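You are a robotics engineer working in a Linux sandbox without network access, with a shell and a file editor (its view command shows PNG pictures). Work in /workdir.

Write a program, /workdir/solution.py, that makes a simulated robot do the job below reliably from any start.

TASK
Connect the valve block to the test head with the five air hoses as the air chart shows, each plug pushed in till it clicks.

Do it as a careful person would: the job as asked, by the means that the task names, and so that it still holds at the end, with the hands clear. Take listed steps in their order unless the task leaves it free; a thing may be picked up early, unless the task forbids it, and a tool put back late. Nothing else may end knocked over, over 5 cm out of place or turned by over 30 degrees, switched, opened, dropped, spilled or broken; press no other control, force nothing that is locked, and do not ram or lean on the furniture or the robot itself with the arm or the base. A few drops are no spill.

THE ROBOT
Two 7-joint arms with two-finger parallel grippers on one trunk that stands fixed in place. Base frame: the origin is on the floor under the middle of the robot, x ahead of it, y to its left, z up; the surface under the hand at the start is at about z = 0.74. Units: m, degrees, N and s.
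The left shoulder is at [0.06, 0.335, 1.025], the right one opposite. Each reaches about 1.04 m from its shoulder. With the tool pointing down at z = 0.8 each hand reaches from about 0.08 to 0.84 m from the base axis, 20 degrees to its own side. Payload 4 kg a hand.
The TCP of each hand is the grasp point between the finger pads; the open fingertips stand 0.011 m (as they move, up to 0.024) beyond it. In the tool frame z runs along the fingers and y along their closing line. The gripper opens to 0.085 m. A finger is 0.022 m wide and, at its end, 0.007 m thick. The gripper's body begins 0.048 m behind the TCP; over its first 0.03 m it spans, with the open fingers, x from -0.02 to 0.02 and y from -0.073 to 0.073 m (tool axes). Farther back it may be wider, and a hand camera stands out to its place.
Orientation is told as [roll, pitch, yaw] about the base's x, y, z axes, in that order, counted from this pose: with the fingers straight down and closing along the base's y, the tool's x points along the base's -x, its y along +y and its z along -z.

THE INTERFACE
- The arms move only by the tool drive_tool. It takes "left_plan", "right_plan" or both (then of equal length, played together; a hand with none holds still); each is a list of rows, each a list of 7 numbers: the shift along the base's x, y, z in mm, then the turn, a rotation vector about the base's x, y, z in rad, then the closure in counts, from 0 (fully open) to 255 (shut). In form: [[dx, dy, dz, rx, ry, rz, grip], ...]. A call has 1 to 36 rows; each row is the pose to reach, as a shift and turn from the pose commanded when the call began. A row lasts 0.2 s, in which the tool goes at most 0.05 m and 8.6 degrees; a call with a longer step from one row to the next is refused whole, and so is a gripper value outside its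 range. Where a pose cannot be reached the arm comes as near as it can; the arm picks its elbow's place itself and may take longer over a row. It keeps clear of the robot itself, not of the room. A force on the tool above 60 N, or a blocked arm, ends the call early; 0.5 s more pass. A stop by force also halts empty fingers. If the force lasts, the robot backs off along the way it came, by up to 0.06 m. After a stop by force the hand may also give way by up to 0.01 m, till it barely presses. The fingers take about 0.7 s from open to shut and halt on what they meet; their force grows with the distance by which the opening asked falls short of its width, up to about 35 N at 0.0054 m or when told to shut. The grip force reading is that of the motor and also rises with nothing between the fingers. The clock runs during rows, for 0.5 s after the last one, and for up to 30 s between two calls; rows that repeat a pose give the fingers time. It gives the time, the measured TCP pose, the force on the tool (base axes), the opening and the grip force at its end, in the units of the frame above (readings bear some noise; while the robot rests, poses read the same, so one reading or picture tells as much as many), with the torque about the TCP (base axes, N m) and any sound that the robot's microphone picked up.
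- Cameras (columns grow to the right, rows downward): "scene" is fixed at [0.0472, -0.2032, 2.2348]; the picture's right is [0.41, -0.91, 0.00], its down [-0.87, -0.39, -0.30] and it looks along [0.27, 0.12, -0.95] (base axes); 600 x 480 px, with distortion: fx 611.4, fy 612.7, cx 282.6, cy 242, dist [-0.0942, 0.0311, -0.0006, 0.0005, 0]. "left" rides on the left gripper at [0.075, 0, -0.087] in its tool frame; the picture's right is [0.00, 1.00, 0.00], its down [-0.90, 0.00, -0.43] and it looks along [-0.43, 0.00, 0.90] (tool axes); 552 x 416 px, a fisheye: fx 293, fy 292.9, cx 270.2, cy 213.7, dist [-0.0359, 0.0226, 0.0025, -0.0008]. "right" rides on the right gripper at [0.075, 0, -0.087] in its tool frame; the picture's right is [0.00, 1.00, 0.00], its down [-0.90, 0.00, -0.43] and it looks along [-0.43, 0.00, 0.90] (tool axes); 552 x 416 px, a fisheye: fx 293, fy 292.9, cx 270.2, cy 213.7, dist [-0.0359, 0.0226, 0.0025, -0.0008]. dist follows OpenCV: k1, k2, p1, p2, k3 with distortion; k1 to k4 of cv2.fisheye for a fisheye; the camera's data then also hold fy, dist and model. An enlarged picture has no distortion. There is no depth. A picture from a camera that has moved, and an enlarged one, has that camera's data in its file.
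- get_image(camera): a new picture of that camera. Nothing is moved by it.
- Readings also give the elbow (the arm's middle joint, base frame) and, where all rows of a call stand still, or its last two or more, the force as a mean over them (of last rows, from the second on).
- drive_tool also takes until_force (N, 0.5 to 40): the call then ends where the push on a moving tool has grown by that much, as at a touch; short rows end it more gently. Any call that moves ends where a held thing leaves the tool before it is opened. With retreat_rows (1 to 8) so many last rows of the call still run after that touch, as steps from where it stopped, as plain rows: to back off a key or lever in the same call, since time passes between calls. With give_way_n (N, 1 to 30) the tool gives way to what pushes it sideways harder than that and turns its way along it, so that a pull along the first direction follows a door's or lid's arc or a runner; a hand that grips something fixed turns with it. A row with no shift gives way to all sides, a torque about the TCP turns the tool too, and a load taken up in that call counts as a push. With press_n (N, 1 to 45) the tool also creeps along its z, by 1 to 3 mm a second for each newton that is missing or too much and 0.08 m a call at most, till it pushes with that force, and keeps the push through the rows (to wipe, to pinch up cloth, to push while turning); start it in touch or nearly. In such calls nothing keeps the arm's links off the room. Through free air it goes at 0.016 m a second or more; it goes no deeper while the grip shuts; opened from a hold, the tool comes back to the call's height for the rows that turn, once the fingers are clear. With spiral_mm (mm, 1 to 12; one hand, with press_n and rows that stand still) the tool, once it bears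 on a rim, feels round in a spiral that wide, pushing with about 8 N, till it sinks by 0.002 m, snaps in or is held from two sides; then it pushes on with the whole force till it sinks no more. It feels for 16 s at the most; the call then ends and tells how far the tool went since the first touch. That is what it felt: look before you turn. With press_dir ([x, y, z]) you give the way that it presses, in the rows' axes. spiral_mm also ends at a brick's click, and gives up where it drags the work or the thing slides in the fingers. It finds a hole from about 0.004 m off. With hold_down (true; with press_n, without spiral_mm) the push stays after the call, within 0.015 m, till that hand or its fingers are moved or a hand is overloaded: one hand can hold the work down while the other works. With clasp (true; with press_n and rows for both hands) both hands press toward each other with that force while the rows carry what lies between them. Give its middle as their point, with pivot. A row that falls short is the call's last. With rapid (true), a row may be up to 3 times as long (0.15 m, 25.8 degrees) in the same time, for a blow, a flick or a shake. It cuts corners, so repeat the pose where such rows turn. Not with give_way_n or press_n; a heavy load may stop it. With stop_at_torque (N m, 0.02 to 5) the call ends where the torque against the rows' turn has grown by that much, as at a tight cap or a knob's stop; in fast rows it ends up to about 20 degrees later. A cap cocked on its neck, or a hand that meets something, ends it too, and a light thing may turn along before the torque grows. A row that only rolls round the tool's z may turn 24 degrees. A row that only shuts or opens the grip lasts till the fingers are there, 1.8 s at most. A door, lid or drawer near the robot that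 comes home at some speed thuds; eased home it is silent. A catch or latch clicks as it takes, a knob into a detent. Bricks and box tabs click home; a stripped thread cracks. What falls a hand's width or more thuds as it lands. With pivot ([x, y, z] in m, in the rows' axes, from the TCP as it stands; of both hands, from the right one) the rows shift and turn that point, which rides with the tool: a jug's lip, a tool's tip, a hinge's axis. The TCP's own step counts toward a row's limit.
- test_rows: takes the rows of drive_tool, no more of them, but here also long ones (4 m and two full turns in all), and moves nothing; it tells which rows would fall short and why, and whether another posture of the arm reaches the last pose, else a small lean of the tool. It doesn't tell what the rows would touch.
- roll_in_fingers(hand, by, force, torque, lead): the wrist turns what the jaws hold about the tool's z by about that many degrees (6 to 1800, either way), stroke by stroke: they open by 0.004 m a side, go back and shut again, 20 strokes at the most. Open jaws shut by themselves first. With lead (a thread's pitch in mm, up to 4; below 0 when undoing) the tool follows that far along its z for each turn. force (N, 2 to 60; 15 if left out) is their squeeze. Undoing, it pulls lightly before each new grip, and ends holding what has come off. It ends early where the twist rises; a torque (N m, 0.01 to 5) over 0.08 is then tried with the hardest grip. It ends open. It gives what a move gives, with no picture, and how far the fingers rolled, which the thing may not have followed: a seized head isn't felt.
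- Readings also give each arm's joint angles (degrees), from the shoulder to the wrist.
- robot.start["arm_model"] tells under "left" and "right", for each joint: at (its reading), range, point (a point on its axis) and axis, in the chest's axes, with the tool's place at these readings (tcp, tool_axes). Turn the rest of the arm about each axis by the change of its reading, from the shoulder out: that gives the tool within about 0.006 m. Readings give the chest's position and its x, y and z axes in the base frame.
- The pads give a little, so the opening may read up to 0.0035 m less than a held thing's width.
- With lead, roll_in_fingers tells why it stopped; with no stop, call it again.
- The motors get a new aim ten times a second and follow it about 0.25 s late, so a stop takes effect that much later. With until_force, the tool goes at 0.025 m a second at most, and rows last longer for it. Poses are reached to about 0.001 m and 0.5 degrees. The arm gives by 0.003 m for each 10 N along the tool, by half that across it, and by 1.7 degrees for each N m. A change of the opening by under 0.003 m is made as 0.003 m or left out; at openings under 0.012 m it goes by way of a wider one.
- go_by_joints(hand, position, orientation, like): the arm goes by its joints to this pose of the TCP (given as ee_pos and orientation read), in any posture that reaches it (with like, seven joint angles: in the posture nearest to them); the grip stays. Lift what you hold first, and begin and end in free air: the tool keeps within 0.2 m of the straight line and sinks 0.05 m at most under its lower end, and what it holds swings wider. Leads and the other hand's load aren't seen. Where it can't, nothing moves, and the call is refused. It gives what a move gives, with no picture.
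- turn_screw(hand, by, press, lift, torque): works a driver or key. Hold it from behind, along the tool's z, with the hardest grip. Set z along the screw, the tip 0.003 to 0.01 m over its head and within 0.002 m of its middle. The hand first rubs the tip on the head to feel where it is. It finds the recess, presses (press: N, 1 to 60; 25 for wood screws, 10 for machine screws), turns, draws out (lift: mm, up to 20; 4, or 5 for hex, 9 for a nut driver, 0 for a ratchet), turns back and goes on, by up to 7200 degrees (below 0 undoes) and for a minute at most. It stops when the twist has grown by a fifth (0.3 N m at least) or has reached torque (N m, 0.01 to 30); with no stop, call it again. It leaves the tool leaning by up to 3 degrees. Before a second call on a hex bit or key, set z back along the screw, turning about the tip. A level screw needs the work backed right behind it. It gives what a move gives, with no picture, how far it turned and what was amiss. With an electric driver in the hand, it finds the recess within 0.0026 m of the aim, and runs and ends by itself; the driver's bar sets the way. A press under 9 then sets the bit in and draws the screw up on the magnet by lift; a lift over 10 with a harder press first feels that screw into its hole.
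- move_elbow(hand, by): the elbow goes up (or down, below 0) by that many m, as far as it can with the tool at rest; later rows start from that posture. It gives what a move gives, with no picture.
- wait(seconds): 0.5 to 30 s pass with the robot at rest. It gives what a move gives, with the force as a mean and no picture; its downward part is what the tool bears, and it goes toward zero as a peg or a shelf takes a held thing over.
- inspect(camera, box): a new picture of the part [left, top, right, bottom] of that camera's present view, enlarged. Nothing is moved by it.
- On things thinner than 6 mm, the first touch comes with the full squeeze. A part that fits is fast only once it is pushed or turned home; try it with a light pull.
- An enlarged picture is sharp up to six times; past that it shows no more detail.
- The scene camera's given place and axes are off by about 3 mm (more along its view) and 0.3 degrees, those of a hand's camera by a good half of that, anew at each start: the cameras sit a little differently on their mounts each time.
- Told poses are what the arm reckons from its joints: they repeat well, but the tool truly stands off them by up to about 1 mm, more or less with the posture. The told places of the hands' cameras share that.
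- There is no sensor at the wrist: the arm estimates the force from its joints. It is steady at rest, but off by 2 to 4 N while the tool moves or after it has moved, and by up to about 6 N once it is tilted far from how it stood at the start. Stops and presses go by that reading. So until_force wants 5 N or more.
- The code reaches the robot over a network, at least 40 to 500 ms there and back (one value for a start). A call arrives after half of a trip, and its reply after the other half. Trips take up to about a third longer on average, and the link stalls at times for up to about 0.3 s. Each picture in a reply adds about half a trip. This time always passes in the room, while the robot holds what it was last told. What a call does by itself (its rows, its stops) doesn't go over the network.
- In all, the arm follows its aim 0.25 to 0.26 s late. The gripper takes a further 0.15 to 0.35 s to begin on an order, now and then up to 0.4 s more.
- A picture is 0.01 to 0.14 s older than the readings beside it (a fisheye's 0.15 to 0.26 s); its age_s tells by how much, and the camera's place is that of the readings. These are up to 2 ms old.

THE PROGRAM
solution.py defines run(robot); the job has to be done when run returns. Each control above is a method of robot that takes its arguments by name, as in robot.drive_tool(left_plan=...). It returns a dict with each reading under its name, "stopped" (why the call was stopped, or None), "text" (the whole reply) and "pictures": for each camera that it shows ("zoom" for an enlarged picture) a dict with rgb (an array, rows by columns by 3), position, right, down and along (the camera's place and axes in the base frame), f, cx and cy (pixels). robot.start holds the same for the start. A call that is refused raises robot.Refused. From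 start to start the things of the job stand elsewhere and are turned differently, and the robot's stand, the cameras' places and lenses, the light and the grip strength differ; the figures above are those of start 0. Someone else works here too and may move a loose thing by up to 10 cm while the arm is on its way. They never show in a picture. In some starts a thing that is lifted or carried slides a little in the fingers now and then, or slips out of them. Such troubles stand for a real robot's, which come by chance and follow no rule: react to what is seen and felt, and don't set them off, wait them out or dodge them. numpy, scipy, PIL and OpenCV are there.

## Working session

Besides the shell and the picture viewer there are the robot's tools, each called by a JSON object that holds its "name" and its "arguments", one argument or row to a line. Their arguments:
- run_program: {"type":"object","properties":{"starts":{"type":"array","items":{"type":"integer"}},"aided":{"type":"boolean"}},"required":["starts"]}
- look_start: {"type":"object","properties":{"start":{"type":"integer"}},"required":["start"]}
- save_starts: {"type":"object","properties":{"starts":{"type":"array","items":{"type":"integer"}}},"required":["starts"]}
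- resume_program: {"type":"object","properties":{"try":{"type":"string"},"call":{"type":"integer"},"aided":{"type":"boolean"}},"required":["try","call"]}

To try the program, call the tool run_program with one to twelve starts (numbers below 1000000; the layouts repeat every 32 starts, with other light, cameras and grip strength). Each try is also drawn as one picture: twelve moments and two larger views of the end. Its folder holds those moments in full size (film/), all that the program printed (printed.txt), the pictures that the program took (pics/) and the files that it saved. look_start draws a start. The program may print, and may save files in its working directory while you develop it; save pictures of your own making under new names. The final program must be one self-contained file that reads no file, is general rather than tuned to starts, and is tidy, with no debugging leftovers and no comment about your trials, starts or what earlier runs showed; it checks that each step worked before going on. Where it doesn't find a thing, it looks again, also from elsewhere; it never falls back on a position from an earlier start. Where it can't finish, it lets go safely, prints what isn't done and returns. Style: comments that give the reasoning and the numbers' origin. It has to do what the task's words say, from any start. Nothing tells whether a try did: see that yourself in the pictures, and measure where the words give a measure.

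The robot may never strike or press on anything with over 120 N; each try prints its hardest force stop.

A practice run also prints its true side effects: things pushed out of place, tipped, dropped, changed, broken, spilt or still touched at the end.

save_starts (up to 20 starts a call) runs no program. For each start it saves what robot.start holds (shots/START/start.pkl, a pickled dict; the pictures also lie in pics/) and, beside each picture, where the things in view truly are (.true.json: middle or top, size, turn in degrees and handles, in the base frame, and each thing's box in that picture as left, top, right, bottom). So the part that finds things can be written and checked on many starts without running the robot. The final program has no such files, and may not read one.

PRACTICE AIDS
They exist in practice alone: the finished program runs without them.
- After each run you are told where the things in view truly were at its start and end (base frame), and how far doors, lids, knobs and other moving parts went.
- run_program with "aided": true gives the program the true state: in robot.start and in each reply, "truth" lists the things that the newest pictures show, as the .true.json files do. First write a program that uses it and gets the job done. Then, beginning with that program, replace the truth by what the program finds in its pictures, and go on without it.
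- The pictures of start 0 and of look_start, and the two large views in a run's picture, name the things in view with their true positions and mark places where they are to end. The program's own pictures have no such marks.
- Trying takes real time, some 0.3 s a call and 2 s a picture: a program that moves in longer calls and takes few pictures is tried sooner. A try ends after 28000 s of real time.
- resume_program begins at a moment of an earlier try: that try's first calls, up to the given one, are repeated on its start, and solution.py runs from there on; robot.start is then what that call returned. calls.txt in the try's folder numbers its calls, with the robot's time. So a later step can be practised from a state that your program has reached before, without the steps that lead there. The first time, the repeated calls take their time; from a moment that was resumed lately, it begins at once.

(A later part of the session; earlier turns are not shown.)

{"name": "run_program", "arguments": {
  "starts": [236,307,351,375,348,374,333,382],
  "aided": true
}}

```text
start 236: the program ran to its end; ended at 351 s after 163 calls; force stops 0; side effects: none; picture: runs/060_start236/film.png
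truly, at the start (base frame, m): blue air hose middle [0.262, -0.111, 0.745]; blue hose plug middle [0.314, 0.167, 0.749], turned 162.0 degrees; blue hose plug middle [0.255, -0.395, 0.748], turned 1.0 degrees; red air hose middle [0.293, -0.032, 0.744]; red hose plug middle [0.282, 0.253, 0.748], turned -180.0 degrees; red hose plug middle [0.294, -0.316, 0.748], turned -1.0 degrees; green air hose middle [0.44, -0.118, 0.744]; green hose plug middle [0.47, 0.166, 0.748], turned 174.0 degrees; green hose plug middle [0.41, -0.401, 0.748], turned -6.0 degrees; yellow air hose middle [0.36, 0.023, 0.744]; yellow hose plug middle [0.328, 0.306, 0.748], turned -174.0 degrees; yellow hose plug middle [0.392, -0.261, 0.748], turned 6.0 degrees; white air hose middle [0.507, 0.027, 0.744]; white hose plug middle [0.555, 0.308, 0.748], turned 170.0 degrees; white hose plug middle [0.46, -0.254, 0.748], turned -10.0 degrees; air chart middle [0.726, 0.314, 0.873], turned -88.0 degrees
truly, at the end (base frame, m): blue air hose middle [0.378, -0.013, 0.767]; blue hose plug middle [0.52, 0.08, 0.792], turned 90.0 degrees; blue hose plug middle [0.52, -0.108, 0.792], turned 90.0 degrees; red air hose middle [0.388, 0.005, 0.773]; red hose plug middle [0.52, 0.152, 0.792], turned 90.0 degrees; red hose plug middle [0.52, -0.144, 0.792], turned 90.0 degrees; green air hose middle [0.379, -0.086, 0.766]; green hose plug middle [0.52, 0.008, 0.792], turned 90.0 degrees; green hose plug middle [0.52, -0.18, 0.792], turned 90.0 degrees; yellow air hose middle [0.397, -0.051, 0.765]; yellow hose plug middle [0.52, 0.116, 0.792], turned 90.0 degrees; yellow hose plug middle [0.52, -0.216, 0.792], turned 90.0 degrees; white air hose middle [0.39, -0.102, 0.765]; white hose plug middle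 [0.52, 0.044, 0.792], turned 90.0 degrees; white hose plug middle [0.52, -0.252, 0.792], turned 90.0 degrees; air chart middle [0.726, 0.314, 0.873], turned -88.0 degrees
All five hoses are connected as the chart shows.
cpu 19.6

start 307: the program ran to its end; ended at 453 s after 200 calls; force stops 0; side effects: none; picture: runs/060_start307/film.png
truly, at the start (base frame, m): blue air hose middle [0.336, 0.061, 0.744]; blue hose plug middle [0.387, 0.341, 0.748], turned 170.0 degrees; blue hose plug middle [0.286, -0.22, 0.748], turned -10.0 degrees; red air hose middle [0.461, -0.145, 0.746]; red hose plug middle [0.518, 0.129, 0.748], turned 180.0 degrees; red hose plug middle [0.373, -0.415, 0.748], turned -12.0 degrees; green air hose middle [0.496, -0.074, 0.747]; green hose plug middle [0.486, 0.211, 0.748], turned -174.0 degrees; green hose plug middle [0.5, -0.359, 0.748], turned 0.0 degrees; yellow air hose middle [0.399, -0.121, 0.745]; yellow hose plug middle [0.384, 0.163, 0.748], turned -175.0 degrees; yellow hose plug middle [0.418, -0.405, 0.748], turned 6.0 degrees; white air hose middle [0.463, -0.06, 0.744]; white hose plug middle [0.424, 0.221, 0.748], turned -179.0 degrees; white hose plug middle [0.534, -0.335, 0.748], turned 14.0 degrees; air chart middle [0.726, 0.263, 0.873], turned -72.0 degrees
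truly, at the end (base frame, m): blue air hose middle [0.382, -0.042, 0.768]; blue hose plug middle [0.52, 0.08, 0.792], turned 90.0 degrees; blue hose plug middle [0.52, -0.108, 0.792], turned 90.0 degrees; red air hose middle [0.392, -0.007, 0.765]; red hose plug middle [0.52, 0.152, 0.792], turned 90.0 degrees; red hose plug middle [0.52, -0.144, 0.792], turned 90.0 degrees; green air hose middle [0.379, -0.083, 0.771]; green hose plug middle [0.52, 0.008, 0.792], turned 90.0 degrees; green hose plug middle [0.52, -0.18, 0.792], turned 90.0 degrees; yellow air hose middle [0.397, -0.05, 0.765]; yellow hose plug middle [0.52, 0.116, 0.792], turned 90.0 degrees; yellow hose plug middle [0.52, -0.216, 0.792], turned 90.0 degrees; white air hose middle [0.392, -0.086, 0.768]; white hose plug middle [0.52, 0.044, 0.792], turned 90.0 degrees; white hose plug middle [0.52, -0.252, 0.792], turned 90.0 degrees; air chart middle [0.726, 0.263, 0.873], turned -72.0 degrees
Trying again: stopped in row 2 (left hand): the force on the tool changed by as much as was asked; the commanded pose now lies on the row's line, as far along as the tool got
All five hoses are connected as the chart shows.
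cpu 29.6

start 351: the program ran to its end; ended at 371 s after 172 calls; force stops 0; side effects: none; picture: runs/060_start351/film.png
truly, at the start (base frame, m): blue air hose middle [0.284, 0.022, 0.744]; blue hose plug middle [0.309, 0.306, 0.748], turned 175.0 degrees; blue hose plug middle [0.26, -0.262, 0.748], turned -5.0 degrees; red air hose middle [0.303, -0.085, 0.744]; red hose plug middle [0.324, 0.199, 0.748], turned 176.0 degrees; red hose plug middle [0.282, -0.369, 0.748], turned -4.0 degrees; green air hose middle [0.355, -0.072, 0.744]; green hose plug middle [0.361, 0.213, 0.748], turned 179.0 degrees; green hose plug middle [0.349, -0.357, 0.748], turned -1.0 degrees; yellow air hose middle [0.501, -0.13, 0.745]; yellow hose plug middle [0.452, 0.15, 0.748], turned -164.0 degrees; yellow hose plug middle [0.538, -0.413, 0.748], turned 8.0 degrees; white air hose middle [0.466, 0.06, 0.744]; white hose plug middle [0.51, 0.342, 0.748], turned 171.0 degrees; white hose plug middle [0.423, -0.221, 0.748], turned -9.0 degrees
truly, at the end (base frame, m): blue air hose middle [0.378, -0.014, 0.767]; blue hose plug middle [0.52, 0.08, 0.792], turned 90.0 degrees; blue hose plug middle [0.52, -0.108, 0.792], turned 90.0 degrees; red air hose middle [0.389, 0.005, 0.772]; red hose plug middle [0.52, 0.152, 0.792], turned 90.0 degrees; red hose plug middle [0.52, -0.144, 0.792], turned 90.0 degrees; green air hose middle [0.379, -0.086, 0.766]; green hose plug middle [0.52, 0.008, 0.792], turned 90.0 degrees; green hose plug middle [0.52, -0.18, 0.792], turned 90.0 degrees; yellow air hose middle [0.397, -0.05, 0.765]; yellow hose plug middle [0.52, 0.116, 0.792], turned 90.0 degrees; yellow hose plug middle [0.52, -0.216, 0.792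], turned 90.0 degrees; white air hose middle [0.39, -0.104, 0.765]; white hose plug middle [0.52, 0.044, 0.792], turned 90.0 degrees; white hose plug middle [0.52, -0.252, 0.792], turned 90.0 degrees
All five hoses are connected as the chart shows.
cpu 19.8

start 375: the program ran to its end; ended at 398 s after 192 calls; force stops 0; side effects: none; picture: runs/060_start375/film.png
truly, at the start (base frame, m): blue air hose middle [0.258, -0.04, 0.744]; blue hose plug middle [0.254, 0.245, 0.748], turned -179.0 degrees; blue hose plug middle [0.261, -0.325, 0.748], turned 1.0 degrees; red air hose middle [0.424, -0.145, 0.745]; red hose plug middle [0.51, 0.125, 0.748], turned 165.0 degrees; red hose plug middle [0.366, -0.421, 0.748], turned 0.0 degrees; green air hose middle [0.326, -0.013, 0.744]; green hose plug middle [0.302, 0.271, 0.748], turned -175.0 degrees; green hose plug middle [0.349, -0.297, 0.748], turned 4.0 degrees; yellow air hose middle [0.457, -0.031, 0.746]; yellow hose plug middle [0.377, 0.242, 0.748], turned -161.0 degrees; yellow hose plug middle [0.506, -0.311, 0.748], turned 6.0 degrees; white air hose middle [0.446, -0.044, 0.744]; white hose plug middle [0.449, 0.24, 0.748], turned -173.0 degrees; white hose plug middle [0.428, -0.328, 0.748], turned -3.0 degrees; air chart middle [0.744, 0.239, 0.873], turned -75.0 degrees
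truly, at the end (base frame, m): blue air hose middle [0.378, -0.012, 0.769]; blue hose plug middle [0.52, 0.08, 0.792], turned 90.0 degrees; blue hose plug middle [0.52, -0.108, 0.792], turned 90.0 degrees; red air hose middle [0.39, 0.005, 0.766]; red hose plug middle [0.52, 0.152, 0.792], turned 90.0 degrees; red hose plug middle [0.52, -0.144, 0.792], turned 90.0 degrees; green air hose middle [0.379, -0.083, 0.768]; green hose plug middle [0.52, 0.008, 0.792], turned 90.0 degrees; green hose plug middle [0.52, -0.18, 0.792], turned 90.0 degrees; yellow air hose middle [0.397, -0.05, 0.765]; yellow hose plug middle [0.52, 0.116, 0.792], turned 90.0 degrees; yellow hose plug middle [0.52, -0.216, 0.792], turned 90.0 degrees; white air hose middle [0.39, -0.104, 0.767]; white hose plug middle [0.52, 0.044, 0.792], turned 90.0 degrees; white hose plug middle [0.52, -0.252, 0.792], turned 90.0 degrees; air chart middle [0.744, 0.239, 0.873], turned -75.0 degrees
All five hoses are connected as the chart shows.
cpu 31.1

start 348: the program ran to its end; ended at 428 s after 190 calls; force stops 0; side effects: none; picture: runs/060_start348/film.png
truly, at the start (base frame, m): blue air hose middle [0.306, 0.004, 0.744]; blue hose plug middle [0.311, 0.289, 0.748], turned 179.0 degrees; blue hose plug middle [0.301, -0.281, 0.748], turned -1.0 degrees; red air hose middle [0.364, 0.074, 0.744]; red hose plug middle [0.352, 0.359, 0.748], turned -178.0 degrees; red hose plug middle [0.377, -0.211, 0.748], turned 2.0 degrees; green air hose middle [0.397, 0.012, 0.744]; green hose plug middle [0.38, 0.296, 0.748], turned -177.0 degrees; green hose plug middle [0.415, -0.273, 0.748], turned 3.0 degrees; yellow air hose middle [0.544, 0.138, 0.746]; yellow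 hose plug middle [0.541, 0.423, 0.748], turned -178.0 degrees; yellow hose plug middle [0.529, -0.146, 0.748], turned -7.0 degrees; white air hose middle [0.524, 0.059, 0.744]; white hose plug middle [0.556, 0.342, 0.748], turned 178.0 degrees; white hose plug middle [0.495, -0.224, 0.748], turned -6.0 degrees; air chart middle [0.766, 0.265, 0.873], turned -92.0 degrees
truly, at the end (base frame, m): blue air hose middle [0.428, 0.04, 0.769]; blue hose plug middle [0.57, 0.13, 0.792], turned 90.0 degrees; blue hose plug middle [0.57, -0.058, 0.792], turned 90.0 degrees; red air hose middle [0.439, 0.054, 0.768]; red hose plug middle [0.57, 0.202, 0.792], turned 90.0 degrees; red hose plug middle [0.57, -0.094, 0.792], turned 90.0 degrees; green air hose middle [0.429, -0.035, 0.767]; green hose plug middle [0.57, 0.058, 0.792], turned 90.0 degrees; green hose plug middle [0.57, -0.13, 0.792], turned 90.0 degrees; yellow air hose middle [0.447, 0.0, 0.765]; yellow hose plug middle [0.57, 0.166, 0.792], turned 90.0 degrees; yellow hose plug middle [0.57, -0.166, 0.792], turned 90.0 degrees; white air hose middle [0.44, -0.053, 0.766]; white hose plug middle [0.57, 0.094, 0.792], turned 90.0 degrees; white hose plug middle [0.57, -0.202, 0.792], turned 90.0 degrees; air chart middle [0.766, 0.265, 0.873], turned -92.0 degrees
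All five hoses are connected as the chart shows.
cpu 28.3

start 374: the program ran to its end; ended at 688 s after 319 calls; force stops 0; side effects: none; picture: runs/060_start374/film.png
truly, at the start (base frame, m): blue air hose middle [0.258, -0.022, 0.744]; blue hose plug middle [0.254, 0.263, 0.748], turned -179.0 degrees; blue hose plug middle [0.262, -0.307, 0.748], turned 1.0 degrees; red air hose middle [0.446, 0.044, 0.748]; red hose plug middle [0.365, 0.317, 0.748], turned -163.0 degrees; red hose plug middle [0.506, -0.234, 0.748], turned 8.0 degrees; green air hose middle [0.407, 0.05, 0.744]; green hose plug middle [0.47, 0.327, 0.748], turned 172.0 degrees; green hose plug middle [0.35, -0.228, 0.748], turned -7.0 degrees; yellow air hose middle [0.522, -0.098, 0.744]; yellow hose plug middle [0.506, 0.186, 0.748], turned -177.0 degrees; yellow hose plug middle [0.538, -0.383, 0.748], turned 3.0 degrees; white air hose middle [0.476, -0.071, 0.744]; white hose plug middle [0.466, 0.212, 0.748], turned -171.0 degrees; white hose plug middle [0.477, -0.355, 0.748], turned 6.0 degrees; air chart middle [0.721, 0.194, 0.873], turned -84.0 degrees
truly, at the end (base frame, m): blue air hose middle [0.378, -0.016, 0.769]; blue hose plug middle [0.52, 0.08, 0.792], turned 90.0 degrees; blue hose plug middle [0.52, -0.108, 0.792], turned 90.0 degrees; red air hose middle [0.396, -0.017, 0.768]; red hose plug middle [0.52, 0.152, 0.792], turned -90.0 degrees; red hose plug middle [0.52, -0.144, 0.792], turned -90.0 degrees; green air hose middle [0.379, -0.083, 0.767]; green hose plug middle [0.52, 0.008, 0.792], turned 90.0 degrees; green hose plug middle [0.52, -0.18, 0.792], turned 90.0 degrees; yellow air hose middle [0.398, -0.055, 0.765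]; yellow hose plug middle [0.52, 0.116, 0.792], turned 90.0 degrees; yellow hose plug middle [0.52, -0.216, 0.792], turned 90.0 degrees; white air hose middle [0.394, -0.088, 0.767]; white hose plug middle [0.52, 0.044, 0.792], turned 90.0 degrees; white hose plug middle [0.52, -0.252, 0.792], turned 90.0 degrees; air chart middle [0.721, 0.194, 0.873], turned -84.0 degrees
All five hoses are connected as the chart shows.
cpu 67.3

start 333: the program ran to its end; ended at 429 s after 196 calls; force stops 0; side effects: none; picture: runs/060_start333/film.png
truly, at the start (base frame, m): blue air hose middle [0.264, 0.011, 0.744]; blue hose plug middle [0.279, 0.296, 0.748], turned 177.0 degrees; blue hose plug middle [0.248, -0.273, 0.748], turned -3.0 degrees; red air hose middle [0.313, -0.086, 0.744]; red hose plug middle [0.312, 0.199, 0.748], turned 180.0 degrees; red hose plug middle [0.313, -0.371, 0.748], turned 0.0 degrees; green air hose middle [0.432, -0.151, 0.746]; green hose plug middle [0.326, 0.104, 0.75], turned -140.0 degrees; green hose plug middle [0.452, -0.431, 0.748], turned -2.0 degrees; yellow air hose middle [0.477, 0.047, 0.744]; yellow hose plug middle [0.474, 0.332, 0.748], turned -176.0 degrees; yellow hose plug middle [0.47, -0.238, 0.748], turned 0.0 degrees; white air hose middle [0.403, 0.028, 0.744]; white hose plug middle [0.387, 0.313, 0.748], turned -177.0 degrees; white hose plug middle [0.419, -0.257, 0.748], turned 3.0 degrees; air chart middle [0.726, 0.296, 0.873], turned -84.0 degrees
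truly, at the end (base frame, m): blue air hose middle [0.378, -0.014, 0.767]; blue hose plug middle [0.52, 0.08, 0.792], turned 90.0 degrees; blue hose plug middle [0.52, -0.108, 0.792], turned 90.0 degrees; red air hose middle [0.388, 0.005, 0.772]; red hose plug middle [0.52, 0.152, 0.792], turned 90.0 degrees; red hose plug middle [0.52, -0.144, 0.792], turned 90.0 degrees; green air hose middle [0.379, -0.086, 0.766]; green hose plug middle [0.52, 0.008, 0.792], turned 90.0 degrees; green hose plug middle [0.52, -0.18, 0.792], turned 90.0 degrees; yellow air hose middle [0.397, -0.05, 0.765]; yellow hose plug middle [0.52, 0.116, 0.792], turned 90.0 degrees; yellow hose plug middle [0.52, -0.216, 0.792], turned 90.0 degrees; white air hose middle [0.39, -0.101, 0.765]; white hose plug middle [0.52, 0.044, 0.792], turned 90.0 degrees; white hose plug middle [0.52, -0.252, 0.792], turned 90.0 degrees; air chart middle [0.726, 0.296, 0.873], turned -84.0 degrees
Trying again: stopped in row 4 (right hand): the force on the tool changed by as much as was asked; the commanded pose now lies on the row's line, as far along as the tool got
All five hoses are connected as the chart shows.
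cpu 33.7

start 382: the program ran to its end; ended at 333 s after 159 calls; force stops 0; side effects: none; picture: runs/060_start382/film.png
truly, at the start (base frame, m): blue air hose middle [0.382, -0.028, 0.746]; blue hose plug middle [0.433, 0.252, 0.748], turned 169.0 degrees; blue hose plug middle [0.328, -0.308, 0.748], turned -11.0 degrees; red air hose middle [0.381, -0.233, 0.744]; red hose plug middle [0.315, 0.042, 0.748], turned -164.0 degrees; red hose plug middle [0.385, -0.513, 0.748], turned -10.0 degrees; green air hose middle [0.493, -0.223, 0.744]; green hose plug middle [0.526, 0.06, 0.748], turned 174.0 degrees; green hose plug middle [0.461, -0.506, 0.748], turned -7.0 degrees; yellow air hose middle [0.539, -0.08, 0.744]; yellow hose plug middle [0.57, 0.203, 0.748], turned 174.0 degrees; yellow hose plug middle [0.509, -0.364, 0.748], turned -6.0 degrees; white air hose middle [0.44, -0.156, 0.744]; white hose plug middle [0.474, 0.127, 0.748], turned 172.0 degrees; white hose plug middle [0.444, -0.439, 0.748], turned 11.0 degrees
truly, at the end (base frame, m): blue air hose middle [0.429, -0.115, 0.767]; blue hose plug middle [0.57, -0.02, 0.792], turned 90.0 degrees; blue hose plug middle [0.57, -0.208, 0.792], turned 90.0 degrees; red air hose middle [0.438, -0.094, 0.773]; red hose plug middle [0.57, 0.052, 0.792], turned 90.0 degrees; red hose plug middle [0.57, -0.244, 0.792], turned 90.0 degrees; green air hose middle [0.429, -0.185, 0.766]; green hose plug middle [0.57, -0.092, 0.792], turned 90.0 degrees; green hose plug middle [0.57, -0.28, 0.792], turned 90.0 degrees; yellow air hose middle [0.447, -0.15, 0.765]; yellow hose plug middle [0.57, 0.016, 0.792], turned 90.0 degrees; yellow hose plug middle [0.57, -0.316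, 0.792], turned 90.0 degrees; white air hose middle [0.44, -0.204, 0.765]; white hose plug middle [0.57, -0.056, 0.792], turned 90.0 degrees; white hose plug middle [0.57, -0.352, 0.792], turned 90.0 degrees; air chart middle [0.786, 0.172, 0.873], turned -78.0 degrees
All five hoses are connected as the chart shows.
cpu 17.9
```

```bash
cd /workdir && cp -r src src_v10 && ls && cat final.sh build.sh && wc -l src/* && ls runs | tail -30
```

```text
base_exp.py
build.sh
dev
exp1.py
exp2.py
final.sh
geo.py
mont.py
pics
runs
shots
solution.py
solution_final_v1.py
src
src_v1
src_v10
src_v2
src_v3
src_v4
src_v5
src_v6
src_v7
src_v8
src_v9
start0
t1.py
t10.py
t11.py
t12.py
t13.py
t14.py
t15.py
t16.py
t17.py
t18.py
t19.py
t2.py
t20.py
t21.py
t22.py
t23.py
t24.py
t25.py
t26.py
t27.py
t28.py
t29.py
t3.py
t30.py
t31.py
t32.py
t33.py
t34.py
t35.py
t36.py
t37.py
t38.py
t39.py
t4.py
t40.py
t41.py
t42.py
t43.py
t44.py
t45.py
t46.py
t47.py
t48.py
t49.py
t5.py
t50.py
t6.py
t7.py
t8.py
t9.py
view
#!/bin/sh
cat src/*.py | grep -v '^\s*note(' > solution.py
#!/bin/sh
cd /workdir; cat src/*.py dev/rec.py > solution.py; python3 -c "exec(open('solution.py').read())"
     7 src/00_doc.py
   143 src/10_core.py
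    84 src/20_ports.py
    99 src/25_chart.py
   236 src/30_map.py
   162 src/35_plug.py
   518 src/40_plan.py
   160 src/50_arms.py
   544 src/60_job.py
  1953 total
052_start61
052_start93
053_start160
053_start224
053_start225
053_start226
053_start235
053_start240
053_start241
053_start253
054_start227
054_start228
054_start229
054_start230
054_start231
054_start232
054_start233
054_start234
054_start236
054_start237
054_start238
054_start239
060_start236
060_start307
060_start333
060_start348
060_start351
060_start374
060_start375
060_start382
```

```bash
cd /workdir && ls runs/060_start374 | head -80; cat runs/060_start374/printed.txt | head -50; cat runs/060_start374/notes.txt | cut -c1-200 | head -150
```

```text
calls.txt
chains_017.pkl
chains_034.pkl
chains_045.pkl
chains_060.pkl
chains_073.pkl
chains_086.pkl
chains_099.pkl
chains_112.pkl
chains_136.pkl
chains_147.pkl
chains_171.pkl
chains_182.pkl
chains_208.pkl
chains_232.pkl
chains_246.pkl
chains_257.pkl
chains_268.pkl
chains_283.pkl
film
film.png
log.pkl
map_017.png
map_034.png
map_045.png
map_060.png
map_073.png
map_086.png
map_099.png
map_112.png
map_136.png
map_147.png
map_171.png
map_182.png
map_208.png
map_232.png
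map_246.png
map_257.png
map_268.png
map_283.png
notes.txt
pics
printed.txt
solution.py
All five hoses are connected as the chart shows.
cpu 67.3
[17] round blue [] 3.93 shift yellow right g1.24 at [ 0.539 -0.374] yaw 450 by [0.   0.06] turn -12 o24 lift 25 cost 0.00
[26] unwind left [-84.8, 18.3, -89.3, 105.1, 18.8, 75.4, 170.6]
[29] unwind right [-41.6, 13.6, -59.9, 80.5, 11.7, 92.9, 163.0]
[34] round blue [] 2.35 shift red left g0.43 at [0.444 0.076] yaw 114 by [-0.027  0.178] turn -36 o17 lift 25 cost 0.00
[45] round blue [] 3.77 shift red right g1.81 at [0.422 0.118] yaw -83 by [-0.014 -0.099] turn -20 o17 lift 25 cost 0.62
[55] unwind left [-84.0, 14.6, -84.6, 105.0, 15.1, 74.2, 175.2]
[60] round blue [] 3.07 shift red right g1.43 at [0.404 0.04 ] yaw -89 by [ 0.034 -0.115] turn -24 o17 lift 25 cost 0.33
[68] unwind left [-84.2, 14.8, -84.9, 104.9, 15.3, 74.4, 175.3]
[73] round blue [] 3.11 shift red right g1.40 at [ 0.446 -0.104] yaw -81 by [-0.059 -0.009] turn -12 o17 lift 25 cost 0.30
[81] unwind left [-85.1, 14.9, -85.8, 105.3, 15.5, 74.0, 175.1]
[86] round blue [] 1.99 shift white right g0.60 at [ 0.47  -0.197] yaw -94 by [-0.04   0.003] turn -8 o17 lift 25 cost 0.00
[94] unwind left [-84.6, 14.5, -85.2, 105.3, 15.3, 73.9, 175.4]
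[99] round green [] 2.22 shift white right g0.56 at [ 0.413 -0.347] yaw 262 by [-0.029  0.027] turn 8 o24 lift 25 cost 0.10
[107] unwind left [-84.6, 14.7, -85.1, 105.2, 15.1, 74.1, 175.4]
[112] round red [] 1.53 None
[114] lying red left [-0.1  0.2 -0.2] 0.946 None
[115] lying red right [-1.5  0.4 -0.1] 0.934 None
[122] hold red left [ 11.    0.2 -17. ] 0.938 0.4452594 [ 10.6  -0.7 -16.8] tilt 2 yaw -89.0
[124] press red left [13.6 -0.2 -0.2] [-0.1  1.8  0.2] 1 d from two [ 11.3  -0.4 -16.9] tilt 2 yaw -90.0
[129] hold red right [ 10.3   0.2 -14.2] 5.44 0.39628395 [  9.1   0.5 -14.7] tilt 5 yaw -91.0
[131] press red right [13.6 -0.1  0. ] [ 0.4  6.1 -0.1] 1 d from two [  9.5   0.5 -14.8] tilt 6 yaw -90.0
[136] round white [] 1.69 shift green left g0.24 at [0.452 0.271] yaw 75 by [-0.028 -0.028] turn 8 o17 lift 25 cost 0.00
[147] round white [] 1.15 None
[149] lying white left [-1.3 -0.8 -0. ] 1 None
[150] lying white right [-0.   0.9  0.2] 0.943 None
[157] hold white left [ 11.6   0.2 -17.8] 0.938 0.37360117 [ 10.9  -0.7 -16.1] tilt 0 yaw 89.0
[159] press white left [14.3 -0.3 -0.9] [-0.2  1.7  0.5] 1 d from two [ 10.8  -0.3 -17. ] tilt 1 yaw 92.0
[164] hold white right [ 10.4   0.  -16.7] 1.69 0.43234798 [  9.9   0.6 -15.8] tilt 0 yaw 92.0
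[166] press white right [13.5  0.2 -0.5] [ 0.6  2.1 -0.2] 1 d from two [  9.4   0.3 -16.6] tilt 1 yaw 89.0
[171] round green [] 2.18 shift yellow left g0.67 at [0.5   0.234] yaw 90 by [0.01  0.017] turn 0 o24 lift 25 cost 0.10
[182] round green [] 1.16 None
[184] lying green left [-0.2 -0.5 -0.1] 0.935 [-0. -3.  0.]
[185] lying green right [ 0.8 -1.1 -0.1] 0.957 None
[194] hold green left [ 11.6  -0.  -17.8] 0.188 0.3717461 [ 10.4  -0.8 -16.2] tilt -0 yaw 90.0
[196] press green left [14.9  0.  -1.3] [-0.4  0.5  0.1] 1 d from two [ 10.1  -0.8 -16.4] tilt 1 yaw 90.0
[201] hold green right [ 11.4  -0.  -18.3] 0.375 0.344441 [ 10.3   0.4 -17.8] tilt -0 yaw 90.0
[203] press green right [14.3  0.1 -0.9] [ 0.5  0.8 -0.4] 1 d from two [  9.8   0.3 -17.9] tilt -0 yaw 90.0
[208] round blue [] 1.16 None
[210] lying blue left [ 0.6  0.8 -0.1] 0.946 None
[211] lying blue right [ 1.  -1.5  0.1] 0.946 None
[218] hold blue left [ 11.8   0.2 -18.4] 1.31 0.4152391 [ 10.1  -0.5 -17.6] tilt 1 yaw 91.0
[220] press blue left [15.2 -0.  -0.8] [-0.2  2.   0.2] 1 d from two [ 10.2  -0.6 -17.8] tilt 1 yaw 90.0
[225] hold blue right [ 10.3   0.1 -17.9] -0.188 0.30468315 [  9.5  -0.3 -18. ] tilt 0 yaw 90.0
[227] press blue right [13.7  0.2 -0.1] [ 0.7  0.6 -0.5] 1 d from two [  9.5   0.3 -18.4] tilt 1 yaw 90.0
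[232] round None [] 1.16 shift yellow left g-0.38 at [0.509 0.211] yaw 90 by [-0.08 -0.  ] turn 0 o17 lift 25 cost 0.20
[246] round None [] 1.21 shift yellow left g-0.20 at [0.425 0.25 ] yaw 98 by [ 0.037 -0.048] turn 12 o24 lift 25 cost 0.30
[257] round None [] 1.01 shift yellow left g-0.14 at [0.462 0.202] yaw 105 by [-0.097 -0.026] turn 20 o24 lift 25 cost 0.40
[268] round None [] 0.799 shift yellow right g0.29 at [ 0.534 -0.345] yaw 458 by [-0.015 -0.014] turn -4 o24 lift 25 cost 0.50
[277] unwind left [-81.8, 27.9, -97.6, 104.9, 28.0, 80.5, 157.9]
[283] round yellow [] 0 None
[285] lying yellow left [-0.9  1.5  0.1] 0.946 None
[286] lying yellow right [-1.1  0.4 -0. ] 0.934 [-0.  3.  0.]
[295] hold yellow left [ 11.4   0.2 -17.9] 0.75 0.3374173 [ 10.3  -0.7 -16.3] tilt -0 yaw 91.0
[297] press yellow left [15.  -0.  -0.8] [-0.2  1.1  0.1] 1 d from two [ 10.2  -0.6 -17. ] tilt 0 yaw 90.0
[302] hold yellow right [ 11.2   0.1 -17.9] 0.562 0.4068103 [ 10.7   0.8 -17.3] tilt 0 yaw 90.0
[304] press yellow right [13.4 -0.1 -0.6] [ 0.2  1.  -0.2] 1 d from two [ 10.3   0.4 -17.7] tilt 0 yaw 90.0
[309] seat red left [1.3 0.1 0.2] 0.924
[310] seat red right [0.7 0.2 0.2] 0.956
[311] seat yellow left [ 1.5 -0.1  0.2] 0.934
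[312] seat yellow right [1.  0.2 0.2] 0.901
[313] seat green left [1.6 0.2 0.1] 0.934
[314] seat green right [0.8 0.1 0.2] 0.879
[315] seat blue left [1.5 0.2 0.3] 0.912
[316] seat blue right [1.  0.  0.1] 0.913
[317] seat white left [0.8 0.3 0. ] 0.985
[318] seat white right [0.1 0.1 0.1] 0.955
[319] PRINT All five hoses are connected as the chart shows.
[319] PRINT cpu 67.3
```

```bash
cd /workdir && cat src/00_doc.py src/10_core.py src/20_ports.py src/25_chart.py
```

```text
"""Connects the valve block to the test head with five air hoses, as the air chart shows.

The hand cameras measure the two rows of ports and read the chart. Then, round by round, the bench
is surveyed and one hose is picked up by its two plugs, one in each hand, and each plug is pushed
in until it clicks. A plug that can't be gripped where it lies is first moved aside. Last, all ten
plugs are looked at to see that they are still home. Lengths are in m and in the base frame.
"""
from collections import Counter, defaultdict, namedtuple
from contextlib import suppress
from itertools import combinations, permutations

import cv2
import numpy as np
from scipy import ndimage, optimize, sparse
from scipy.sparse import csgraph
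from scipy.spatial.transform import Rotation

HANDS = ("left", "right")
SIDE = {"left": 1.0, "right": -1.0}
UP = np.array([0.0, 0.0, 1.0])

# ---- The robot (m), from its description unless said otherwise ----
BENCH_Z = 0.74                                  # first guess; the ports' height refines it
TOOL_DOWN = np.diag([-1.0, 1.0, -1.0])          # tool axes at orientation [0, 0, 0]
MOUNT = np.array([0.075, 0.0, -0.087])          # hand camera in the tool frame
FINGERTIP = 0.0237                              # beyond the TCP when nearly shut
OPEN, SHUT = 0, 255
SHOULDER = np.array([0.06, 0.335, 1.025])       # the left one
WRIST = 0.31                                    # behind the TCP
NEAREST = 0.242                                 # the folded elbow keeps the wrist 0.234 from the shoulder
# The grey side strip of an open finger pad, measured in the hand cameras' pictures:
# its plane (tool x), the y of its middle, its width and the z of its rear end.
STRIP_X, STRIP_Y, STRIP_WIDTH, STRIP_REAR = 0.011, 0.04676, 0.0052, -0.026

# ---- The parts (m), measured in close pictures ----
PORT_PITCH = 0.036
PORT_HEIGHT = 0.052                             # bore above the bench
COUPLER_LENGTH, COUPLER_RADIUS = 0.018, 0.011
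# Along a plug from its tip: steel nipple, steel hex, coloured sleeve, its taper.
NIPPLE_END, HEX_END, SLEEVE_END, PLUG_END = 0.0128, 0.020, 0.040, 0.0464
NIPPLE_RADIUS, SLEEVE_RADIUS, TAPER_RADIUS, HOSE_RADIUS = 0.0036, 0.0078, 0.0047, 0.003
CHAMFER = 0.0011                                # of the nipple's tip
HOSE_LENGTH = 0.527                             # between the plugs
# The pads (22 mm wide) grip the sleeve alone: on the hex's corners a plug swivels and jams.
GRIP_AT = 0.0335
# Hue of each hose (degrees) once the bench's own colour is divided out; white has none.
HUES = {"red": 0.0, "yellow": 44.0, "green": 123.0, "blue": 219.0}
COLOURS = (*HUES, "white")
# Boxes round each fixture: inward from, inward to, half width, height (from the middle port).
VALVE_BLOCK = [(COUPLER_LENGTH, 0.074, 0.098, 0.108), (COUPLER_LENGTH - 0.004, 0.06, 0.116, 0.008)]
TEST_HEAD = [(COUPLER_LENGTH, 0.042, 0.098, 0.095), (COUPLER_LENGTH - 0.004, 0.05, 0.116, 0.008),
             (0.05, 0.235, 0.128, 0.02), (0.055, 0.235, 0.118, 0.1), (0.06, 0.235, 0.06, 0.225)]


def unit(v):
    return v / (np.linalg.norm(v, axis=-1, keepdims=True) + 1e-12)


def heading(yaw, pitch=0.0):
    """Unit vector at this yaw and this rise above the level (rad)."""
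    return np.array([np.cos(yaw) * np.cos(pitch), np.sin(yaw) * np.cos(pitch), np.sin(pitch)])


def ramp(value, low, high):
    return np.clip((value - low) / (high - low), 0.0, 1.0)


def peak_at(values, places):
    """Place of the highest value, refined by a parabola through its neighbours."""
    i = int(np.argmax(values[1:-1])) + 1
    a, b, c = values[i - 1:i + 2]
    return places[i] + np.clip(0.5 * (a - c) / (a - 2 * b + c - 1e-12), -1, 1) * (places[1] - places[0])


def counts(opening):
    """Gripper value for an opening: 85 mm over 255 counts, linear within 0.3 mm."""
    return int(round(255 * (1 - opening / 0.085)))


# ======================================================================== cameras

class View:
    """A hand camera's picture with its geometry and the pose of the tool that took it."""

    # Camera axes (right, down, along) in the tool frame: it leans by 25.48 degrees.
    LEAN = np.radians(25.48)
    IN_TOOL = np.array([[0, 1, 0], [-np.cos(LEAN), 0, -np.sin(LEAN)], [-np.sin(LEAN), 0, np.cos(LEAN)]])

    def __init__(self, picture, offset=np.zeros(3), mount=MOUNT, balance=np.ones(3)):
        self.rgb = (picture["rgb"] / balance).astype(np.float32)    # so that the bench looks grey
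        self.mount = mount                              # the camera's place in the tool frame
        u, _, vt = np.linalg.svd(np.array([picture[k] for k in ("right", "down", "along")], float))
        self.axes = u @ vt
        self.tool_axes = self.axes.T @ self.IN_TOOL
        self.tcp = np.asarray(picture["position"], float) - self.tool_axes @ MOUNT - offset
        self.position = self.tcp + self.tool_axes @ mount
        self.focal = np.array([picture["f"], picture.get("fy", picture["f"])])
        self.centre = np.array([picture["cx"], picture["cy"]])
        self.fisheye = np.asarray(picture["dist"]) if picture.get("model") == "fisheye" else None

    def _bend(self, angle):
        return np.polyval(np.r_[self.fisheye[::-1], 1.0], angle * angle)

    def project(self, points):
        c = (np.asarray(points) - self.position) @ self.axes.T
        if self.fisheye is None:
            return c[..., :2] / np.maximum(c[..., 2:], 1e-6) * self.focal + self.centre
        radius = np.hypot(c[..., 0], c[..., 1]) + 1e-12
        angle = np.arctan2(radius, c[..., 2])
        return c[..., :2] * (angle * self._bend(angle) / radius)[..., None] * self.focal + self.centre

    def rays(self, pixels):
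        """Unit rays (base frame) through pixels of an enlarged picture."""
        flat = (np.asarray(pixels, float) - self.centre) / self.focal
        return unit(np.concatenate([flat, np.ones_like(flat[..., :1])], -1)) @ self.axes

    def sample(self, points, image=None):
        """The picture (or an image derived from it) at a 2-d array of points; 0 outside."""
        pixels = self.project(points).astype(np.float32)
        return cv2.remap(self.rgb if image is None else image, pixels[..., 0], pixels[..., 1], cv2.INTER_LINEAR)

    def from_tool(self, points):
        return np.asarray(points) @ self.tool_axes.T + self.tcp


def measure_mount(view):
    """The camera's true place in the tool frame, from a picture of the open fingers; None if unclear.

    The picture is laid on the plane of the pads' grey side strips. A camera that sits
    nearer to that plane than told shows them further apart; the other two errors shift them.
    """
    ys, zs = np.arange(0.029, 0.060, 0.0001), np.arange(-0.036, -0.004, 0.0001)
    # Across a finger: its black inner face, the grey strip, its black back.
    across = np.arange(-0.009, 0.0046, 0.0001)
    pattern = ndimage.gaussian_filter1d((abs(across) < STRIP_WIDTH / 2).astype(np.float32), 4)
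    middles, rears = [], []
    for side in (-1, 1):
        z, y = np.meshgrid(zs, side * ys, indexing="ij")
        grey = view.sample(view.from_tool(np.stack([np.full_like(y, STRIP_X), y, z], -1))).mean(2)
        match = cv2.matchTemplate(np.log(grey[zs > -0.019].mean(0) + 5)[None], pattern[None], cv2.TM_CCOEFF_NORMED)[0]
        if match.max() < 0.8:
            return None
        middle = peak_at(match, ys - across[0])
        along = ndimage.gaussian_filter1d(grey[:, abs(ys - middle) < 0.0017].mean(1), 4, order=1)
        middles.append(side * middle)
        rears.append(peak_at(along[zs < -0.018], zs))
    scale = (middles[1] - middles[0]) / (2 * STRIP_Y)
    mount = [STRIP_X, 0, STRIP_REAR] - ([STRIP_X, np.mean(middles), np.mean(rears)] - view.mount) / scale
    plausible = abs(rears[0] - rears[1]) < 0.002 and np.linalg.norm(mount - MOUNT) < 0.009
    return mount if plausible else None


# ======================================================================== ports

class Row:
    """Five ports side by side; index 0 is the leftmost. 'inward' is the way a plug goes in."""

    def __init__(self, middle, yaw):
        self.middle, self.yaw = np.array(middle, float), float(yaw)
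        self.inward = heading(yaw)
        self.leftward = heading(yaw + np.pi / 2)
        self.ports = self.middle + np.outer(2 - np.arange(5), self.leftward) * PORT_PITCH
        self.boxes = []                                 # the fixture's bulk, once its kind is known

    def local(self, points):
        """Points as (inward, leftward, up) from the middle port's mouth."""
        return (np.asarray(points) - self.middle) @ np.array([self.inward, self.leftward, UP]).T


def brassiness(rgb):
    """About 0.4 on brass, more on yellow, 0 on grey and less on blue."""
    return (np.minimum(rgb[..., 0], 1.25 * rgb[..., 1]) - rgb[..., 2]) / (rgb.max(-1) + 20)


def find_rows(view):
    """Rough rows of five brass couplers in a wide picture, as (score, Row), best first."""
    step = 0.003
    x, y = np.meshgrid(np.arange(0.35, 0.9, step), np.arange(-0.6, 0.6, step), indexing="ij")
    # Seen from above and in front, a coupler's blob lies about 8 mm behind its mouth.
    points = np.stack([x + 0.008, y, np.full_like(x, BENCH_Z + PORT_HEIGHT)], -1)
    brass = cv2.blur(view.sample(points, np.maximum(brassiness(view.rgb), 0)), (3, 5))
    best, best_yaw = np.zeros_like(brass), np.zeros_like(brass)
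    for yaw in np.radians(np.arange(-20, 21, 2.5)):
        def shifted(k):
            return ndimage.shift(brass, k * PORT_PITCH / step * heading(yaw + np.pi / 2)[:2], order=1)
        # All five teeth of the comb must be brass and the gaps between them not.
        score = np.min([shifted(k) for k in range(-2, 3)], 0) - np.mean([shifted(k + 0.5) for k in range(-2, 2)], 0)
        best_yaw[score > best] = yaw
        best = np.maximum(best, score)
    peaks = np.argwhere((best == ndimage.maximum_filter(best, 41)) & (best > 0.08))
    found = [(best[i, j], Row([x[i, j], y[i, j], BENCH_Z + PORT_HEIGHT], best_yaw[i, j])) for i, j in peaks]
    return sorted(found, key=lambda f: -f[0])


def find_bores(view):
    """Pixel centres of the bores in an enlarged picture: dark ellipses ringed by brass."""
    rgb = cv2.GaussianBlur(view.rgb, (0, 0), 0.8)
    bores = []
    # Which limit closes the brass ring but leaves out the bore depends on the light.
    for limit in (0.3, 0.25, 0.35, 0.2):
        brass = brassiness(rgb) > limit
        labels, _ = ndimage.label(ndimage.binary_fill_holes(brass) & ~brass)
        for number, box in enumerate(ndimage.find_objects(labels), 1):
            # The bore's inner wall may shine like brass, so take the hull of its steel lip.
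            hull = cv2.convexHull(np.argwhere(labels[box] == number)[:, ::-1].astype(np.int32))
            moments = cv2.moments(hull)
            if moments["m00"] < 40:
                continue
            inside = cv2.fillConvexPoly(np.zeros(labels[box].shape, np.uint8), hull, 1) > 0
            middle = np.array([moments["m10"], moments["m01"]]) / moments["m00"] + [box[1].start, box[0].start]
            dark = np.percentile(rgb[box][inside].mean(-1), 40) < 0.6 * np.median(rgb[brass].mean(-1))
            if dark and all(np.linalg.norm(middle - other) > 6 for other in bores):
                bores.append(middle)
    return np.array(bores).reshape(-1, 2)


def fit_row(row, views):
    """The row that fits the bores seen in close views; None if they don't form one."""
    seen = [(view, bores) for view in views for bores in [find_bores(view)] if len(bores) >= 3]
    if len(seen) < 2:
        return None

    def misses(p):
        ports = Row(p[:3], p[3]).ports
        gaps = [view.project(ports)[:, None] - bores for view, bores in seen]
        return np.concatenate([g[np.arange(5), np.linalg.norm(g, axis=2).argmin(1)] for g in gaps])

    p = np.r_[row.middle, row.yaw]
    for softness in (10.0, 1.0):
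        p = optimize.least_squares(lambda q: misses(q).ravel(), p, loss="cauchy", f_scale=softness,
                                   x_scale=[0.001, 0.001, 0.001, 0.01]).x
    # Views agree to about 2 pixels (0.6 mm); the more of them are needed, the less is asked.
    hit = (np.linalg.norm(misses(p), axis=1) < 1.25 * len(views)).reshape(-1, 5)
    return Row(p[:3], p[3]) if hit.any(0).all() and (hit.sum(1) >= 3).sum() >= 2 else None


# ======================================================================== the chart

def hue_and_chroma(rgb, floor):
    a = rgb[..., 0] - 0.5 * (rgb[..., 1] + rgb[..., 2])
    b = 0.866 * (rgb[..., 1] - rgb[..., 2])
    return np.degrees(np.arctan2(b, a)), np.hypot(a, b) / (rgb.max(-1) + floor)


def hue_gap(hue, colour):
    return abs((hue - HUES[colour] + 180) % 360 - 180)


def find_bars(view):
    """The pixels of the chart's red, yellow and green bars: long patches on a bright sheet."""
    hue, chroma = hue_and_chroma(view.rgb, 15)
    grey = view.rgb.mean(-1)
    bars = []
    for colour in ("red", "yellow", "green"):
        labels, _ = ndimage.label((chroma > 0.35) & (hue_gap(hue, colour) < 25))
        best, best_score = None, 0.0
        for number in np.flatnonzero(np.bincount(labels.ravel())[1:] > 150) + 1:
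            patch = (labels == number).astype(np.uint8)
            rim = cv2.dilate(patch, np.ones((11, 11))) > cv2.dilate(patch, np.ones((7, 7)))
            score = patch.sum() * ramp(np.median(grey[rim]) / np.percentile(grey, 97), 0.8, 0.9)
            if score > best_score:
                best, best_score = np.argwhere(patch)[:, ::-1], score
        bars.append(best)
    return None if any(bar is None for bar in bars) else bars


def lettering(patch):
    """The writing in a label's picture, cut to its extent and scaled to a common size."""
    ink = abs(patch - np.median(np.r_[patch[0], patch[-1], patch[:, 0], patch[:, -1]]))
    labels, _ = ndimage.label(ink > 0.5 * np.percentile(ink, 98))
    # Letters fill a good part of the height; the label's frame is either flat or fills it all.
    letters = [number for number, box in enumerate(ndimage.find_objects(labels), 1)
               if 0.2 < (box[0].stop - box[0].start) / len(ink) < 0.99]
    rows, columns = np.nonzero(np.isin(labels, letters))
    if len(rows) < 20:
        return np.zeros(48 * 16)
    ink = cv2.resize(ink[rows.min():rows.max() + 1, columns.min():columns.max() + 1], (48, 16),
                     interpolation=cv2.INTER_AREA)
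    ink = cv2.GaussianBlur(ink, (0, 0), 1.0).ravel()
    return unit(ink - ink.mean())


def port_labels(row, view):
    """The lettering on the fixture's face, 11 to 32 mm above each port."""
    up, left = np.meshgrid(np.arange(0.032, 0.011, -0.0003), np.arange(0.0178, -0.0178, -0.0003), indexing="ij")
    face = COUPLER_LENGTH * row.inward + left[..., None] * row.leftward + up[..., None] * UP
    return np.array([lettering(view.sample(port + face).mean(-1)) for port in row.ports])


def read_chart(view, labels):
    """{colour: {hand: port index}} from an enlarged picture of the chart, or None.

    Each line of the chart is a label, a bar in the hose's colour and a second label. The bars'
    ends give the sheet's perspective; the labels are then matched with those at the ports.
    """
    bars = find_bars(view)
    if bars is None:
        return None
    ends = []
    for pixels in bars:
        middle = pixels.mean(0)
        direction = np.linalg.svd(pixels - middle, full_matrices=False)[2][0]
        along = (pixels - middle) @ direction
        pair = middle + np.outer(np.percentile(along, [0.5, 99.5]), direction)
        ends.append(pair[np.argsort(-view.rays(pair)[:, 1])])           # left end first
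    ends.sort(key=lambda pair: -view.rays(pair.mean(0))[2])             # top bar first
    # Sheet coordinates: a bar is 200 long, the lines lie 40 apart, the labels adjoin the bars.
    columns = [np.arange(-52, -5, 0.5), np.arange(204, 294, 0.5)]
    best, best_match = None, 0.0
    for top, bottom in [(a, b) for a in range(3) for b in range(a + 2, 5)]:
        corners = np.float32([[0, 40 * top], [200, 40 * top], [0, 40 * bottom], [200, 40 * bottom]])
        warp = cv2.getPerspectiveTransform(corners, np.float32([*ends[0], *ends[-1]]))

        def cut(xs, line, half):
            grid = np.stack(np.meshgrid(xs, 40 * line + np.arange(-half, half, 0.5)), -1)
            pixels = cv2.perspectiveTransform(grid, warp).astype(np.float32)
            return cv2.remap(view.rgb, pixels[..., 0], pixels[..., 1], cv2.INTER_LINEAR)

        paints = np.array([np.median(cut(np.arange(20.0, 180), line, 2), (0, 1)) for line in range(5)])
        colours = [min(HUES, key=lambda c: hue_gap(hue, c)) if chroma > 0.3 else "white"
                   for hue, chroma in zip(*hue_and_chroma(paints, 15))]
        if set(colours) != set(COLOURS):
            continue
        written = [np.array([lettering(cut(xs, line, 14.5).mean(-1)) for line in range(5)]) for xs in columns]
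        for hands in (HANDS, HANDS[::-1]):
            likeness = [column @ labels[hand].T for column, hand in zip(written, hands)]
            ports = [table.argmax(1) for table in likeness]
            match = min(table.max(1).min() for table in likeness)
            if match > max(best_match, 0.75) and all(len(set(p)) == 5 for p in ports):
                best_match = match
                best = {colour: {hand: int(p[line]) for hand, p in zip(hands, ports)}
                        for line, colour in enumerate(colours)}
    return best
```

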